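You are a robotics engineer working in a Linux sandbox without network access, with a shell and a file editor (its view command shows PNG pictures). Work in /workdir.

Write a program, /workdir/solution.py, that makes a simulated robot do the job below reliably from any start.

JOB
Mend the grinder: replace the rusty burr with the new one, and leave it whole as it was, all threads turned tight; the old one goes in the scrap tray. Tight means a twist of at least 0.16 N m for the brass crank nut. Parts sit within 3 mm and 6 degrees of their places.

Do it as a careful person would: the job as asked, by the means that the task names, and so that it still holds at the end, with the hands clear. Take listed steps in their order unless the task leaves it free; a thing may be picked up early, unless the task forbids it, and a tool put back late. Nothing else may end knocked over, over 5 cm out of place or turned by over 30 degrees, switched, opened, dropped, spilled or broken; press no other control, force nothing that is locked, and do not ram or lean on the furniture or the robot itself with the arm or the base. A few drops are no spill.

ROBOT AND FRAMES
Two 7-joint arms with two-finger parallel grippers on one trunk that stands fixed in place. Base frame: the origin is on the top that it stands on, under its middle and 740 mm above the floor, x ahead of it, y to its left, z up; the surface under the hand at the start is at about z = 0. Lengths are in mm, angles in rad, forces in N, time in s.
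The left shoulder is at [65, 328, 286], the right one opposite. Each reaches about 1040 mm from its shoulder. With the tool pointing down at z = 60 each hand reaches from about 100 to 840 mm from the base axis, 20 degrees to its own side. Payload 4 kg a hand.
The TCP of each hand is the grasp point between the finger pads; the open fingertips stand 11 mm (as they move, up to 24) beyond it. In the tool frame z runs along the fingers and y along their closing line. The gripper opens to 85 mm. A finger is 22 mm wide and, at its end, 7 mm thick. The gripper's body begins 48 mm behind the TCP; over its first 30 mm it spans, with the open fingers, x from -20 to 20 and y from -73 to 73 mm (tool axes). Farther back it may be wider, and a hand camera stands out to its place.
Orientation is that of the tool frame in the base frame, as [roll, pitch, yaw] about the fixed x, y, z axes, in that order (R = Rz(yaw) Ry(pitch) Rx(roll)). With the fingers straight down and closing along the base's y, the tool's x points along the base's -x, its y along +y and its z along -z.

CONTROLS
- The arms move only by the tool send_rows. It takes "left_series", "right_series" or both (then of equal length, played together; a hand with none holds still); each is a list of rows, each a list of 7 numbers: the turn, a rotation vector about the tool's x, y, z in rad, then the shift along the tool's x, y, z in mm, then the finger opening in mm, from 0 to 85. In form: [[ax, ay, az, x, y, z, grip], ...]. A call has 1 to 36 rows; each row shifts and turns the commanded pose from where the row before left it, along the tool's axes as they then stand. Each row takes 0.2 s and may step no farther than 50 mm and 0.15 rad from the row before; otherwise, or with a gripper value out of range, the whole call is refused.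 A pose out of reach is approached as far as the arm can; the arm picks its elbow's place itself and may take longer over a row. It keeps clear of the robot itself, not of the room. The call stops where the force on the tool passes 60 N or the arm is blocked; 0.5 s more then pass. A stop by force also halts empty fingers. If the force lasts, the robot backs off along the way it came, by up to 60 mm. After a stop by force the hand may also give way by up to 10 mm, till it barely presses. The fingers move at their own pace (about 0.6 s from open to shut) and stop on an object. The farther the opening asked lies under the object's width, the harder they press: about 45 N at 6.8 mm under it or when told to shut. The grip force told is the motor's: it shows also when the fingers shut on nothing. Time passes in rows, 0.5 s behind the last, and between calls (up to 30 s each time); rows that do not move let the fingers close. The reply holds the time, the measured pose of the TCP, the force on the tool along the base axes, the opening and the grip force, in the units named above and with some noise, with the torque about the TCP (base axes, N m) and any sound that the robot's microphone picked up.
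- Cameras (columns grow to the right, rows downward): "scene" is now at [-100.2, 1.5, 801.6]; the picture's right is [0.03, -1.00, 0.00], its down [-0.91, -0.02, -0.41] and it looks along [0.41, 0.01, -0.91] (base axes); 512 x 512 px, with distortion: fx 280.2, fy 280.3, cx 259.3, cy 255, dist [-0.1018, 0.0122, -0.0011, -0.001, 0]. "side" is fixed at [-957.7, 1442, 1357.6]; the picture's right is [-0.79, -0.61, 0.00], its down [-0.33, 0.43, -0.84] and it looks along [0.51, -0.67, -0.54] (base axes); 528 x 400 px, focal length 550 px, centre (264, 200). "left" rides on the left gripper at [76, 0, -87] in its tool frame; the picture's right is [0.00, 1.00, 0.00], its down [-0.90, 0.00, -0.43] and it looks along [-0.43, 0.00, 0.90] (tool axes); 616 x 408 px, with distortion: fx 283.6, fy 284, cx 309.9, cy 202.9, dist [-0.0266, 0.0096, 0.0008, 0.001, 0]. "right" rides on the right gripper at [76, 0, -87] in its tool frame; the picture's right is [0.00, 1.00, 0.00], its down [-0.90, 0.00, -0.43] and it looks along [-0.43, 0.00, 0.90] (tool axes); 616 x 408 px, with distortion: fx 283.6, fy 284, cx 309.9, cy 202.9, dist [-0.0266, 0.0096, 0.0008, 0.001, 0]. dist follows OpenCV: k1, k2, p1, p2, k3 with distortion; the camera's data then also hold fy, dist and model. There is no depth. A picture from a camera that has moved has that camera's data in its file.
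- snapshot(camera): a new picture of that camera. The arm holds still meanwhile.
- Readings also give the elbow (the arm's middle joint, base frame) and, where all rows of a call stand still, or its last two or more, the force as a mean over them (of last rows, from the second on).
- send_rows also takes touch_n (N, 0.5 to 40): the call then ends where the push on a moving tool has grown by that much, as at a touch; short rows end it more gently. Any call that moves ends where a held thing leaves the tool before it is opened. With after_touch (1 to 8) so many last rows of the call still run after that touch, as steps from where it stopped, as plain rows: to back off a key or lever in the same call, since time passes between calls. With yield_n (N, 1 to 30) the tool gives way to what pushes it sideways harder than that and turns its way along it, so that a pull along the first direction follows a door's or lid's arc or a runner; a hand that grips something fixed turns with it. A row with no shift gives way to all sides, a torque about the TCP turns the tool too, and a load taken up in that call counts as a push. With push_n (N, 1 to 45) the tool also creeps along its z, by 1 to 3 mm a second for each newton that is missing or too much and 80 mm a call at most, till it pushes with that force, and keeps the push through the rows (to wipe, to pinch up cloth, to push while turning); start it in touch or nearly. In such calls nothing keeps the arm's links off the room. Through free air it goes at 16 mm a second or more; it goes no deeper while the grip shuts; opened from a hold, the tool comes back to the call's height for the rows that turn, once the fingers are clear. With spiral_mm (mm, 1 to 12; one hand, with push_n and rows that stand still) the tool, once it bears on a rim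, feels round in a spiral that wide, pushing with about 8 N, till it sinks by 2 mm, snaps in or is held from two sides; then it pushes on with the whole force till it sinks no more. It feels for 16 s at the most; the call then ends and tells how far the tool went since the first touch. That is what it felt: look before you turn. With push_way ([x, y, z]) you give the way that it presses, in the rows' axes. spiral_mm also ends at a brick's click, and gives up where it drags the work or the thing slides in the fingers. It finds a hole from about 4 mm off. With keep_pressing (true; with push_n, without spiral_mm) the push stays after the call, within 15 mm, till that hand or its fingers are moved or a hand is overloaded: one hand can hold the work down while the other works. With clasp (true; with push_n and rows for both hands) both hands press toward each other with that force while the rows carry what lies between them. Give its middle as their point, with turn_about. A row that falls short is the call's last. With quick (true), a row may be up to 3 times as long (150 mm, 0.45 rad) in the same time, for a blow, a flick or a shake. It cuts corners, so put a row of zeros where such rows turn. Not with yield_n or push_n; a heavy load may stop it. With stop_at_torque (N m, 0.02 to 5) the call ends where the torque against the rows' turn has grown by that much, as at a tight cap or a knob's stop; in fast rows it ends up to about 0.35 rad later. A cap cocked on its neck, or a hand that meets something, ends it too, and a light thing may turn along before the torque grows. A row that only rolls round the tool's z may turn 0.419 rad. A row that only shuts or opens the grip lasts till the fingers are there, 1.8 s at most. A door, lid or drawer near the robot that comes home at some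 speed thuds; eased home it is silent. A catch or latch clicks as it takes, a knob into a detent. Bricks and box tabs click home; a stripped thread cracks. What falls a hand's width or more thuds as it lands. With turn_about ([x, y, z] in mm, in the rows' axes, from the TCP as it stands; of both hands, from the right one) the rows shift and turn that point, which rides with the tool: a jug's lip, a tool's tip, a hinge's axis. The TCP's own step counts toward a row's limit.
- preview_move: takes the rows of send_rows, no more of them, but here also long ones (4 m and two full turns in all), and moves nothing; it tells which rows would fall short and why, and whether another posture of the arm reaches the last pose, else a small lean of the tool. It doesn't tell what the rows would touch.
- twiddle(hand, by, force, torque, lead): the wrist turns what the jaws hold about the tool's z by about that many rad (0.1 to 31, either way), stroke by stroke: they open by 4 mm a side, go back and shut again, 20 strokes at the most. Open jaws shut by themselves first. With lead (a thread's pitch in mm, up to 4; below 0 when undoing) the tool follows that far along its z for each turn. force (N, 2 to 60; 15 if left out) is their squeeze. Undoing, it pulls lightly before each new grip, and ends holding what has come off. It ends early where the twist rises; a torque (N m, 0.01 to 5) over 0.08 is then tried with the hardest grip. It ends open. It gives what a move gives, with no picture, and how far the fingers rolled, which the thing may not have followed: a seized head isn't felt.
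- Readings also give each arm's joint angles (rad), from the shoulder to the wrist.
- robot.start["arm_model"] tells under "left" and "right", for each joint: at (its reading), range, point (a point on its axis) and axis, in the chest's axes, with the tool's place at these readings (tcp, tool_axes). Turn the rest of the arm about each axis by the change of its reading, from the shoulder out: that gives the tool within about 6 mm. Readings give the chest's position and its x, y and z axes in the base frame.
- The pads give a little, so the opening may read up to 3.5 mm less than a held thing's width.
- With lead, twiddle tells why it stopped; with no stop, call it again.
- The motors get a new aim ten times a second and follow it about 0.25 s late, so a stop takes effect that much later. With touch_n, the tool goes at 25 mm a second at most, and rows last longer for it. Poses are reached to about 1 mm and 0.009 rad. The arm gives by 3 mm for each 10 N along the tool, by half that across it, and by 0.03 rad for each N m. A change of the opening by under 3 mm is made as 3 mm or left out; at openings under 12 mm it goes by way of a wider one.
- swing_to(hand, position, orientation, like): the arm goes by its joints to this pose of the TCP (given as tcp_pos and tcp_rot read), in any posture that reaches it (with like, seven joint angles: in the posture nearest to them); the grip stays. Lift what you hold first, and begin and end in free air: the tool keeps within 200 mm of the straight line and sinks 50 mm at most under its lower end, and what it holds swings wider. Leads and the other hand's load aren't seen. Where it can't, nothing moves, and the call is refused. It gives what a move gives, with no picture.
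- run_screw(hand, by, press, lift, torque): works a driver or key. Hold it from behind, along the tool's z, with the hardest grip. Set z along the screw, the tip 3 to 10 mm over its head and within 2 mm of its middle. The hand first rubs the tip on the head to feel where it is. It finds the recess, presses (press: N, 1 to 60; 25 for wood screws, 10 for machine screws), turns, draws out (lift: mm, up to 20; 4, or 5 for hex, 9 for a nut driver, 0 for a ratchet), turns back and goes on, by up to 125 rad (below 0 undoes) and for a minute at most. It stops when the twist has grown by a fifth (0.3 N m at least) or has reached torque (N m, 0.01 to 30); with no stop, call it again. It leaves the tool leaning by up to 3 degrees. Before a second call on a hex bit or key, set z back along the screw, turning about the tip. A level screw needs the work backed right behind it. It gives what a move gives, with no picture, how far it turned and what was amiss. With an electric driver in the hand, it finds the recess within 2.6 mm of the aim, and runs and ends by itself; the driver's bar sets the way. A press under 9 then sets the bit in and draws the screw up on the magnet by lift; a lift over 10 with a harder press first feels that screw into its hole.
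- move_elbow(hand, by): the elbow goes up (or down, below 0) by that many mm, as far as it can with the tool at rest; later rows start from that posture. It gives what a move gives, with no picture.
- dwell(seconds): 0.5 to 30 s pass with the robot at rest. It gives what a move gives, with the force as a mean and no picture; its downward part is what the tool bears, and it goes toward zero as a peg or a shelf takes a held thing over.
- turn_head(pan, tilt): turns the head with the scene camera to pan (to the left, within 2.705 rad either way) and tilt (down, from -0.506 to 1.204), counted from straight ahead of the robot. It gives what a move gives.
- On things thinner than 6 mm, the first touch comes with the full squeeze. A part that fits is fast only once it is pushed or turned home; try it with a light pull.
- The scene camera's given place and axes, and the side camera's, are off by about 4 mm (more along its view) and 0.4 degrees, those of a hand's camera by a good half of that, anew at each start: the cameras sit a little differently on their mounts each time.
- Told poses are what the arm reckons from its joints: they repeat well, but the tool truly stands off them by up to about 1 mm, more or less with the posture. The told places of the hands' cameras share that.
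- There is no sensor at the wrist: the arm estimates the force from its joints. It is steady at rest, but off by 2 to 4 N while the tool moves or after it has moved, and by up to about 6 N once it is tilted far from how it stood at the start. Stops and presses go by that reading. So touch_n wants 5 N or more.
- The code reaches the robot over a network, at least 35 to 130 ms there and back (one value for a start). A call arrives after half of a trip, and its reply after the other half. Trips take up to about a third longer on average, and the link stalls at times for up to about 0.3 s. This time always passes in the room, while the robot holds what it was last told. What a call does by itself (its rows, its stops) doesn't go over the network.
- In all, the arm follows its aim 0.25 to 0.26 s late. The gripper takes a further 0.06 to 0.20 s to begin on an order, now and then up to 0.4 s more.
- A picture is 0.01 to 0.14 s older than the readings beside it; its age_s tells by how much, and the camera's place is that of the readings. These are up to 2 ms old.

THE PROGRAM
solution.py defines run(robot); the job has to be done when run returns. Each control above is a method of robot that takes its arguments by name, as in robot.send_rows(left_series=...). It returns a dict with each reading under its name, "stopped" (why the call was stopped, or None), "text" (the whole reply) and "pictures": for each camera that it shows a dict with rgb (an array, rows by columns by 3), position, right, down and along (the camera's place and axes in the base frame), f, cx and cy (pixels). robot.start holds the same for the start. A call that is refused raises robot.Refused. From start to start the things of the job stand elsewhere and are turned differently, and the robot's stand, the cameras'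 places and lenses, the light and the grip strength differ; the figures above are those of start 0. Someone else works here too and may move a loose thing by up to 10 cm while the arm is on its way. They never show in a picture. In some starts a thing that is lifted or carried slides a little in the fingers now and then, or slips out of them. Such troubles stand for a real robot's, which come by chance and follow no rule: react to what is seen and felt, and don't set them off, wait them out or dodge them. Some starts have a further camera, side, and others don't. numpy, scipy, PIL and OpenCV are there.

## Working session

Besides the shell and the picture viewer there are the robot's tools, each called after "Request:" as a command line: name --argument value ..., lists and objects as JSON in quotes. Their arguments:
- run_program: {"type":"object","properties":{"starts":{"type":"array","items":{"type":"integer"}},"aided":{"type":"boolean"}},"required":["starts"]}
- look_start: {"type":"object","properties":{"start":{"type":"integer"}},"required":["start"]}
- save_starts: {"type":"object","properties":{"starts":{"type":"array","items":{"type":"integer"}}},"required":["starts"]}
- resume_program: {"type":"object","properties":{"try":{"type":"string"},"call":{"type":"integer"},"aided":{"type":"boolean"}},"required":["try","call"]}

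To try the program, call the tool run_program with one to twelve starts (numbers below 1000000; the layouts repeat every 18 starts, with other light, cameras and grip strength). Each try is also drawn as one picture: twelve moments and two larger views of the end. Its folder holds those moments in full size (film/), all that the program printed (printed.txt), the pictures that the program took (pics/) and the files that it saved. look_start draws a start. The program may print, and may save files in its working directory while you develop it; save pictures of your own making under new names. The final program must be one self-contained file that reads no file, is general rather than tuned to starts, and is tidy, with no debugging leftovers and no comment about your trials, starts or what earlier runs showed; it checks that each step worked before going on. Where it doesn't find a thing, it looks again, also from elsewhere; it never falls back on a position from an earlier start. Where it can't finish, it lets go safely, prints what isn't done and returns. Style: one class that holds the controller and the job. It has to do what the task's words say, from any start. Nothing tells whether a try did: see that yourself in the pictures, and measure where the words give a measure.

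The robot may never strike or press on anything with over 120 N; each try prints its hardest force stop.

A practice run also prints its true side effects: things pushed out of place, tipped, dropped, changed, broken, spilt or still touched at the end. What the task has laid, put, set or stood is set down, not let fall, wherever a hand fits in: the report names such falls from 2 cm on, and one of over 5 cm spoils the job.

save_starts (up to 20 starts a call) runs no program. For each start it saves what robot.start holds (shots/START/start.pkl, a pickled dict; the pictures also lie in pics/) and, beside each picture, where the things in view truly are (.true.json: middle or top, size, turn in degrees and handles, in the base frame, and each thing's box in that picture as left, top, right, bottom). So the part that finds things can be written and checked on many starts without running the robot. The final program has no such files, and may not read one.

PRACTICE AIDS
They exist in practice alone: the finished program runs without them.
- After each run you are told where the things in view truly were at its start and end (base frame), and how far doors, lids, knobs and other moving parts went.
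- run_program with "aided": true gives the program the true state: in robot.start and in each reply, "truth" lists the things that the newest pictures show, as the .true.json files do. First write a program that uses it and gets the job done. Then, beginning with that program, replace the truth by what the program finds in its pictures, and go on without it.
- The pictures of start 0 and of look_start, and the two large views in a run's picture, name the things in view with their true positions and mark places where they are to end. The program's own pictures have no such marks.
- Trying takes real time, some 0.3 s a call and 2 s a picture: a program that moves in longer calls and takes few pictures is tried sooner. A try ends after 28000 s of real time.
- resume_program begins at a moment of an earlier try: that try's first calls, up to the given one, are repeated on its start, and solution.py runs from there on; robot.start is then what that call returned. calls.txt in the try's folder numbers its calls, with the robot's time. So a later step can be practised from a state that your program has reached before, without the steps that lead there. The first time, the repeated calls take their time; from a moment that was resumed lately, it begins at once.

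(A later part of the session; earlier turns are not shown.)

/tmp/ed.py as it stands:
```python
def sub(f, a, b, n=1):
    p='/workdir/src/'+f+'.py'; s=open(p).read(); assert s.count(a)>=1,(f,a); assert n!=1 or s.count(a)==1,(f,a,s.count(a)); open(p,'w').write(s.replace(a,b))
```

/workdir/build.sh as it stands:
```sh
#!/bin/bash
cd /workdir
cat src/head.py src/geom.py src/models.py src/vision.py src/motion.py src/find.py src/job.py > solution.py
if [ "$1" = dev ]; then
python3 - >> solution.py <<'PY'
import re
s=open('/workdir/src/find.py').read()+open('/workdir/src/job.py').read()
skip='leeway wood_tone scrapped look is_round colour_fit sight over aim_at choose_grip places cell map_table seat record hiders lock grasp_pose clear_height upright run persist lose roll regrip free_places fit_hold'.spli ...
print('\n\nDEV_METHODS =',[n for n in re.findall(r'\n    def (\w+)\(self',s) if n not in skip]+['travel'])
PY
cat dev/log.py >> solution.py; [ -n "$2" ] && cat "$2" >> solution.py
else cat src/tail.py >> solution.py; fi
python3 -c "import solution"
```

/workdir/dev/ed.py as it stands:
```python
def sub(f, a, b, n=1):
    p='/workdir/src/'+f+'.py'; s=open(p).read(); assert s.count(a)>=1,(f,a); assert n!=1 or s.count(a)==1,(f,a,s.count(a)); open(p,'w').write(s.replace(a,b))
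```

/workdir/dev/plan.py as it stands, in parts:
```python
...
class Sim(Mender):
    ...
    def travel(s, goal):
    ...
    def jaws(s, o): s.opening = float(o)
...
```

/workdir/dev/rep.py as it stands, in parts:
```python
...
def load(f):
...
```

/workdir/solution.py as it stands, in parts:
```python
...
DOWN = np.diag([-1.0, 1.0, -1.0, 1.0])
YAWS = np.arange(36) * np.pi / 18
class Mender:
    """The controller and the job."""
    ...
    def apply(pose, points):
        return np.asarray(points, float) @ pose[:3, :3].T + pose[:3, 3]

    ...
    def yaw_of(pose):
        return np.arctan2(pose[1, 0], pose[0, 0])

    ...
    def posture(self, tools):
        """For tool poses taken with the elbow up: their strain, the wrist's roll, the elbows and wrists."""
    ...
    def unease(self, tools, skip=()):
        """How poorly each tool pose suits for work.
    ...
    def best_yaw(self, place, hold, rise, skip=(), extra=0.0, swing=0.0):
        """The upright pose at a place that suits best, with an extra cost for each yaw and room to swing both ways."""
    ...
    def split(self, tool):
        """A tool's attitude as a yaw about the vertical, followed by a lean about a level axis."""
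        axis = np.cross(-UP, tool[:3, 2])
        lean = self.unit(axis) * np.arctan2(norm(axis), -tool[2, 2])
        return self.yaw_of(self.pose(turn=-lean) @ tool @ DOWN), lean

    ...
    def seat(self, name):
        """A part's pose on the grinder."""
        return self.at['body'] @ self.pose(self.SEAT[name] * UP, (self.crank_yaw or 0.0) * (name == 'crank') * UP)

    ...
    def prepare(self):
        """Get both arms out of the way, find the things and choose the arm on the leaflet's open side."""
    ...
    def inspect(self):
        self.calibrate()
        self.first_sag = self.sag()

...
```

View /tmp/m1.png

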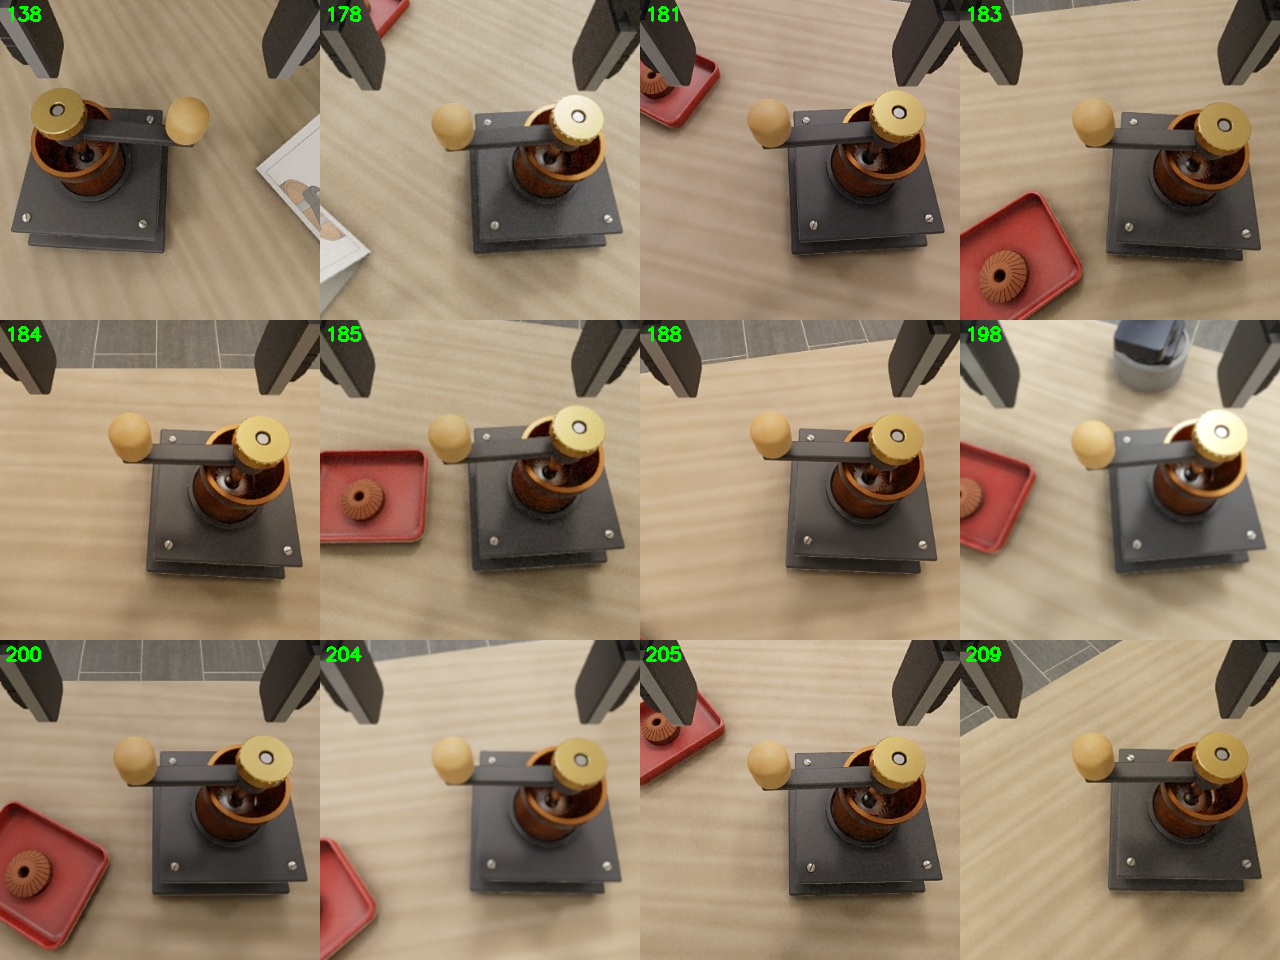

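Request:
run_program --starts '[139,197,207,208,230,231]'

```text
start 139: the program ran to its end; ended at 642 s after 401 calls; force stops 0; side effects: none; picture: runs/069_start139/film.png
truly, at the start (base frame, mm): spice grinder body middle [591.0, -3.0, 86.0], turned -37.0 degrees; new burr middle [366.0, -82.0, 11.0], turned 32.0 degrees; copper hopper middle [591.0, -3.0, 105.0], turned -37.0 degrees; grinder crank middle [621.0, -26.0, 162.0], turned -37.0 degrees; brass crank nut middle [591.0, -3.0, 166.0], turned -37.0 degrees; scrap tray top [802.0, -142.0, 4.0], turned 94.0 degrees
truly, at the end (base frame, mm): spice grinder body middle [591.0, -3.0, 86.0], turned -37.0 degrees; new burr middle [590.0, -3.0, 86.0], turned 162.0 degrees; copper hopper middle [590.0, -2.0, 105.0], turned -38.0 degrees; grinder crank middle [621.0, -25.0, 162.0], turned -37.0 degrees; brass crank nut middle [591.0, -3.0, 166.0], turned 45.0 degrees; rusty burr middle [805.0, -143.0, 15.0], turned -137.0 degrees; scrap tray top [802.0, -142.0, 4.0], turned 94.0 degrees
The grinder is mended.

start 197: the program ran to its end; ended at 655 s after 394 calls; force stops 0; side effects: none; picture: runs/069_start197/film.png
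truly, at the start (base frame, mm): spice grinder body middle [544.0, -137.0, 86.0], turned 56.0 degrees; new burr middle [395.0, 109.0, 11.0], turned -134.0 degrees; copper hopper middle [544.0, -137.0, 105.0], turned 56.0 degrees; grinder crank middle [565.0, -105.0, 162.0], turned 56.0 degrees; brass crank nut middle [544.0, -137.0, 166.0], turned 56.0 degrees; rusty burr middle [544.0, -137.0, 86.0], turned 56.0 degrees; scrap tray top [757.0, 5.0, 4.0], turned -30.0 degrees
truly, at the end (base frame, mm): spice grinder body middle [544.0, -137.0, 86.0], turned 56.0 degrees; new burr middle [545.0, -137.0, 86.0], turned -39.0 degrees; copper hopper middle [544.0, -138.0, 105.0], turned 57.0 degrees; grinder crank middle [566.0, -106.0, 162.0], turned 56.0 degrees; brass crank nut middle [544.0, -137.0, 166.0], turned 154.0 degrees; rusty burr middle [761.0, 9.0, 15.0], turned 45.0 degrees; scrap tray top [757.0, 5.0, 4.0], turned -30.0 degrees
The grinder is mended.

start 207: the program ran to its end; ended at 728 s after 439 calls; force stops 0; side effects: none; picture: runs/069_start207/film.png
truly, at the start (base frame, mm): spice grinder body middle [581.0, -185.0, 86.0], turned 45.0 degrees; new burr middle [406.0, 41.0, 11.0], turned 175.0 degrees; copper hopper middle [581.0, -185.0, 105.0], turned 45.0 degrees; grinder crank middle [607.0, -158.0, 162.0], turned 45.0 degrees; brass crank nut middle [581.0, -185.0, 166.0], turned 45.0 degrees; scrap tray top [729.0, 1.0, 4.0], turned 4.0 degrees
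truly, at the end (base frame, mm): spice grinder body middle [581.0, -185.0, 86.0], turned 45.0 degrees; new burr middle [581.0, -185.0, 86.0], turned 175.0 degrees; copper hopper middle [581.0, -185.0, 105.0], turned 41.0 degrees; grinder crank middle [608.0, -158.0, 162.0], turned 45.0 degrees; brass crank nut middle [581.0, -185.0, 166.0], turned 125.0 degrees; rusty burr middle [729.0, 8.0, 15.0], turned 165.0 degrees; scrap tray top [729.0, 1.0, 4.0], turned 4.0 degrees
Setback: the crank has slipped out of the fingers.
The grinder is mended.

start 208: the program ran to its end; ended at 263 s after 286 calls; force stops 0; side effects: none; picture: runs/069_start208/film.png
truly, at the start (base frame, mm): spice grinder body middle [694.0, -185.0, 86.0], turned -12.0 degrees; new burr middle [532.0, -42.0, 11.0], turned -3.0 degrees; copper hopper middle [694.0, -185.0, 105.0], turned -12.0 degrees; grinder crank middle [731.0, -193.0, 162.0], turned -12.0 degrees; brass crank nut middle [694.0, -185.0, 166.0], turned -12.0 degrees; scrap tray top [915.0, -80.0, 4.0], turned -22.0 degrees
truly, at the end (base frame, mm): spice grinder body middle [694.0, -185.0, 86.0], turned -12.0 degrees; new burr middle [532.0, -42.0, 11.0], turned -3.0 degrees; copper hopper middle [694.0, -185.0, 105.0], turned -12.0 degrees; grinder crank middle [731.0, -193.0, 162.0], turned -12.0 degrees; brass crank nut middle [694.0, -185.0, 166.0], turned -12.0 degrees; rusty burr middle [694.0, -185.0, 86.0], turned -12.0 degrees; scrap tray top [915.0, -80.0, 4.0], turned -22.0 degrees
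Setback: the arm finds no way to its aim.
Setback: the arm finds no way to its aim.
Setback: the arm finds no way to its aim.
Setback: the arm finds no way to its aim.
Setback: the arm finds no way to its aim.
Setback: the arm finds no way to its aim.
Setback: the arm finds no way to its aim.
Setback: the arm finds no way to its aim.
Setback: the arm finds no way to its aim.
Setback: the arm finds no way to its aim.
Stopped: the arm finds no way to its aim. Not done: finding the grinder, taking off the nut, taking off the crank, taking off the hopper, scrapping the old burr, fitting the new burr, fitting the hopper, fitting the crank, fitting the nut, levelling the crank.

start 230: the program ran to its end; ended at 673 s after 398 calls; force stops 0; side effects: none; picture: runs/069_start230/film.png
truly, at the start (base frame, mm): spice grinder body middle [245.0, 66.0, 86.0], turned -65.0 degrees; new burr middle [162.0, 206.0, 11.0], turned 8.0 degrees; copper hopper middle [245.0, 66.0, 105.0], turned -65.0 degrees; grinder crank middle [261.0, 31.0, 162.0], turned -65.0 degrees; brass crank nut middle [245.0, 66.0, 166.0], turned -65.0 degrees; rusty burr middle [245.0, 66.0, 86.0], turned -65.0 degrees; scrap tray top [313.0, -183.0, 4.0], turned -93.0 degrees; spice grinder leaflet middle [565.0, -216.0, 133.0], turned -89.0 degrees; scrap tray middle [313.0, -183.0, 11.0], turned -93.0 degrees
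truly, at the end (base frame, mm): spice grinder body middle [245.0, 66.0, 86.0], turned -65.0 degrees; new burr middle [245.0, 66.0, 86.0], turned 48.0 degrees; copper hopper middle [245.0, 65.0, 105.0], turned -66.0 degrees; grinder crank middle [261.0, 31.0, 162.0], turned -65.0 degrees; brass crank nut middle [245.0, 66.0, 166.0], turned 13.0 degrees; rusty burr middle [320.0, -186.0, 15.0], turned 68.0 degrees; scrap tray top [313.0, -183.0, 4.0], turned -93.0 degrees
The grinder is mended.

start 231: the program ran to its end; ended at 712 s after 439 calls; force stops 0; side effects: none; picture: runs/069_start231/film.png
truly, at the start (base frame, mm): spice grinder body middle [617.0, 143.0, 86.0], turned 172.0 degrees; new burr middle [730.0, -99.0, 11.0], turned -74.0 degrees; copper hopper middle [617.0, 143.0, 105.0], turned 172.0 degrees; grinder crank middle [579.0, 148.0, 162.0], turned 172.0 degrees; brass crank nut middle [617.0, 143.0, 166.0], turned 172.0 degrees; scrap tray top [433.0, 102.0, 4.0], turned 145.0 degrees; spice grinder leaflet middle [428.0, -198.0, 133.0], turned -163.0 degrees; scrap tray middle [433.0, 102.0, 11.0], turned 145.0 degrees
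truly, at the end (base frame, mm): spice grinder body middle [617.0, 143.0, 86.0], turned 172.0 degrees; new burr middle [617.0, 144.0, 86.0], turned -85.0 degrees; copper hopper middle [617.0, 144.0, 105.0], turned 175.0 degrees; grinder crank middle [579.0, 149.0, 162.0], turned 172.0 degrees; brass crank nut middle [617.0, 143.0, 166.0], turned -95.0 degrees; rusty burr middle [431.0, 97.0, 15.0], turned 22.0 degrees; scrap tray top [433.0, 102.0, 4.0], turned 145.0 degrees; spice grinder leaflet middle [428.0, -198.0, 133.0], turned -163.0 degrees
Setback: the new burr has slipped out of the fingers.
The grinder is mended.
```

```bash
cd /workdir && python3 - <<'E'
import sys; sys.path.insert(0,'dev')
from ed import sub
sub('job', '''            along = np.cos(YAWS - self.yaw_of(seat)) ** 2
            self.jaws(85)
            self.travel(self.best_yaw(self.apply(seat, (60, 0, 85)), DOWN, 0, extra=100 * along) @ DOWN)
''', '''            along = 100 * np.cos(YAWS - self.yaw_of(seat)) ** 2
            tools = np.array([self.best_yaw(self.apply(seat, (out, 0, 85)), DOWN, 0, extra=along) @ DOWN
                              for out in (60, 20)])
            self.jaws(85)
            self.travel(tools[(self.unease(tools) + [0, 3]).argmin()])
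''')
E
./build.sh && awk 'length>120' solution.py | wc -l && python3 -m py_compile solution.py && cp solution.py dev/final_v7.py
python3 - <<'E'
import sys
sys.argv=['x','src','[]']
exec(open('/workdir/dev/plan.py').read().split('logs = []\nfor seed')[0])
for lay in range(18):
    m=Sim(lay); seat=m.seat('crank'); along=100*np.cos(YAWS-m.yaw_of(seat))**2
    tools=np.array([m.best_yaw(m.apply(seat,(o,0,85)),DOWN,0,extra=along)@DOWN for o in (60,20)])
    print(lay,'span',norm(m.posture(tools)[3]-m.shoulder,axis=1),'(arm 735) choice',(m.unease(tools)+[0,3]).argmin())
E
```

```text
0
0 span [423.8 392.5] (arm 735) choice 0
1 span [591.5 556.9] (arm 735) choice 0
2 span [630.8 595.5] (arm 735) choice 0
3 span [533.9 508.1] (arm 735) choice 0
4 span [605.  570.5] (arm 735) choice 0
5 span [711.2 674.3] (arm 735) choice 0
6 span [504.7 479. ] (arm 735) choice 0
7 span [580.3 550. ] (arm 735) choice 0
8 span [476.4 449.8] (arm 735) choice 0
9 span [646.  613.5] (arm 735) choice 0
10 span [749.6 715.3] (arm 735) choice 1
11 span [549.4 532.4] (arm 735) choice 0
12 span [688.5 654.8] (arm 735) choice 0
13 span [696.5 681.5] (arm 735) choice 0
14 span [462.8 430.3] (arm 735) choice 0
15 span [588.  623.6] (arm 735) choice 0
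16 span [601.4 565.4] (arm 735) choice 0
17 span [627.5 596.5] (arm 735) choice 0
```

```bash
cd /workdir && cp dev/final_v7.py solution.py && cat >> solution.py <<'E'


def run(robot):
    import pickle
    robot.start['arm_model'] = pickle.load(open('/workdir/shots/10/start.pkl', 'rb'))['arm_model']
    m = Mender(robot); m.prepare(); m.inspect(); print('first sag', np.degrees(m.first_sag))
E
```

```text
(no output)
```

Request:
resume_program --try "069_start208" --call 1

```text
start 208: the program ran to its end; ended at 37 s after 24 calls; force stops 0; side effects: none; picture: runs/070_start208/film.png
truly, at the start (base frame, mm): spice grinder body middle [694.0, -185.0, 86.0], turned -12.0 degrees; new burr middle [532.0, -42.0, 11.0], turned -3.0 degrees; copper hopper middle [694.0, -185.0, 105.0], turned -12.0 degrees; grinder crank middle [731.0, -193.0, 162.0], turned -12.0 degrees; brass crank nut middle [694.0, -185.0, 166.0], turned -12.0 degrees; scrap tray top [915.0, -80.0, 4.0], turned -22.0 degrees
truly, at the end (base frame, mm): spice grinder body middle [694.0, -185.0, 86.0], turned -12.0 degrees; new burr middle [532.0, -42.0, 11.0], turned -3.0 degrees; copper hopper middle [694.0, -185.0, 105.0], turned -12.0 degrees; grinder crank middle [731.0, -193.0, 162.0], turned -12.0 degrees; brass crank nut middle [694.0, -185.0, 166.0], turned -12.0 degrees; rusty burr middle [694.0, -185.0, 86.0], turned -12.0 degrees; scrap tray top [915.0, -80.0, 4.0], turned -22.0 degrees; scrap tray middle [915.0, -80.0, 11.0], turned -22.0 degrees; spice grinder leaflet middle [966.0, 141.0, 133.0], turned -7.0 degrees
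first sag 4.360759788451184
```

```bash
cd /workdir && cp dev/final_v7.py solution.py && python3 -m py_compile solution.py && grep -c "pickle\|open(" solution.py; tail -3 solution.py; diff dev/final_v6.py solution.py
```

```text
0

def run(robot):
    Mender(robot).run()
1294c1294,1296
<             along = np.cos(YAWS - self.yaw_of(seat)) ** 2
---
>             along = 100 * np.cos(YAWS - self.yaw_of(seat)) ** 2
>             tools = np.array([self.best_yaw(self.apply(seat, (out, 0, 85)), DOWN, 0, extra=along) @ DOWN
>                               for out in (60, 20)])
1296c1298
<             self.travel(self.best_yaw(self.apply(seat, (60, 0, 85)), DOWN, 0, extra=100 * along) @ DOWN)
---
>             self.travel(tools[(self.unease(tools) + [0, 3]).argmin()])
```

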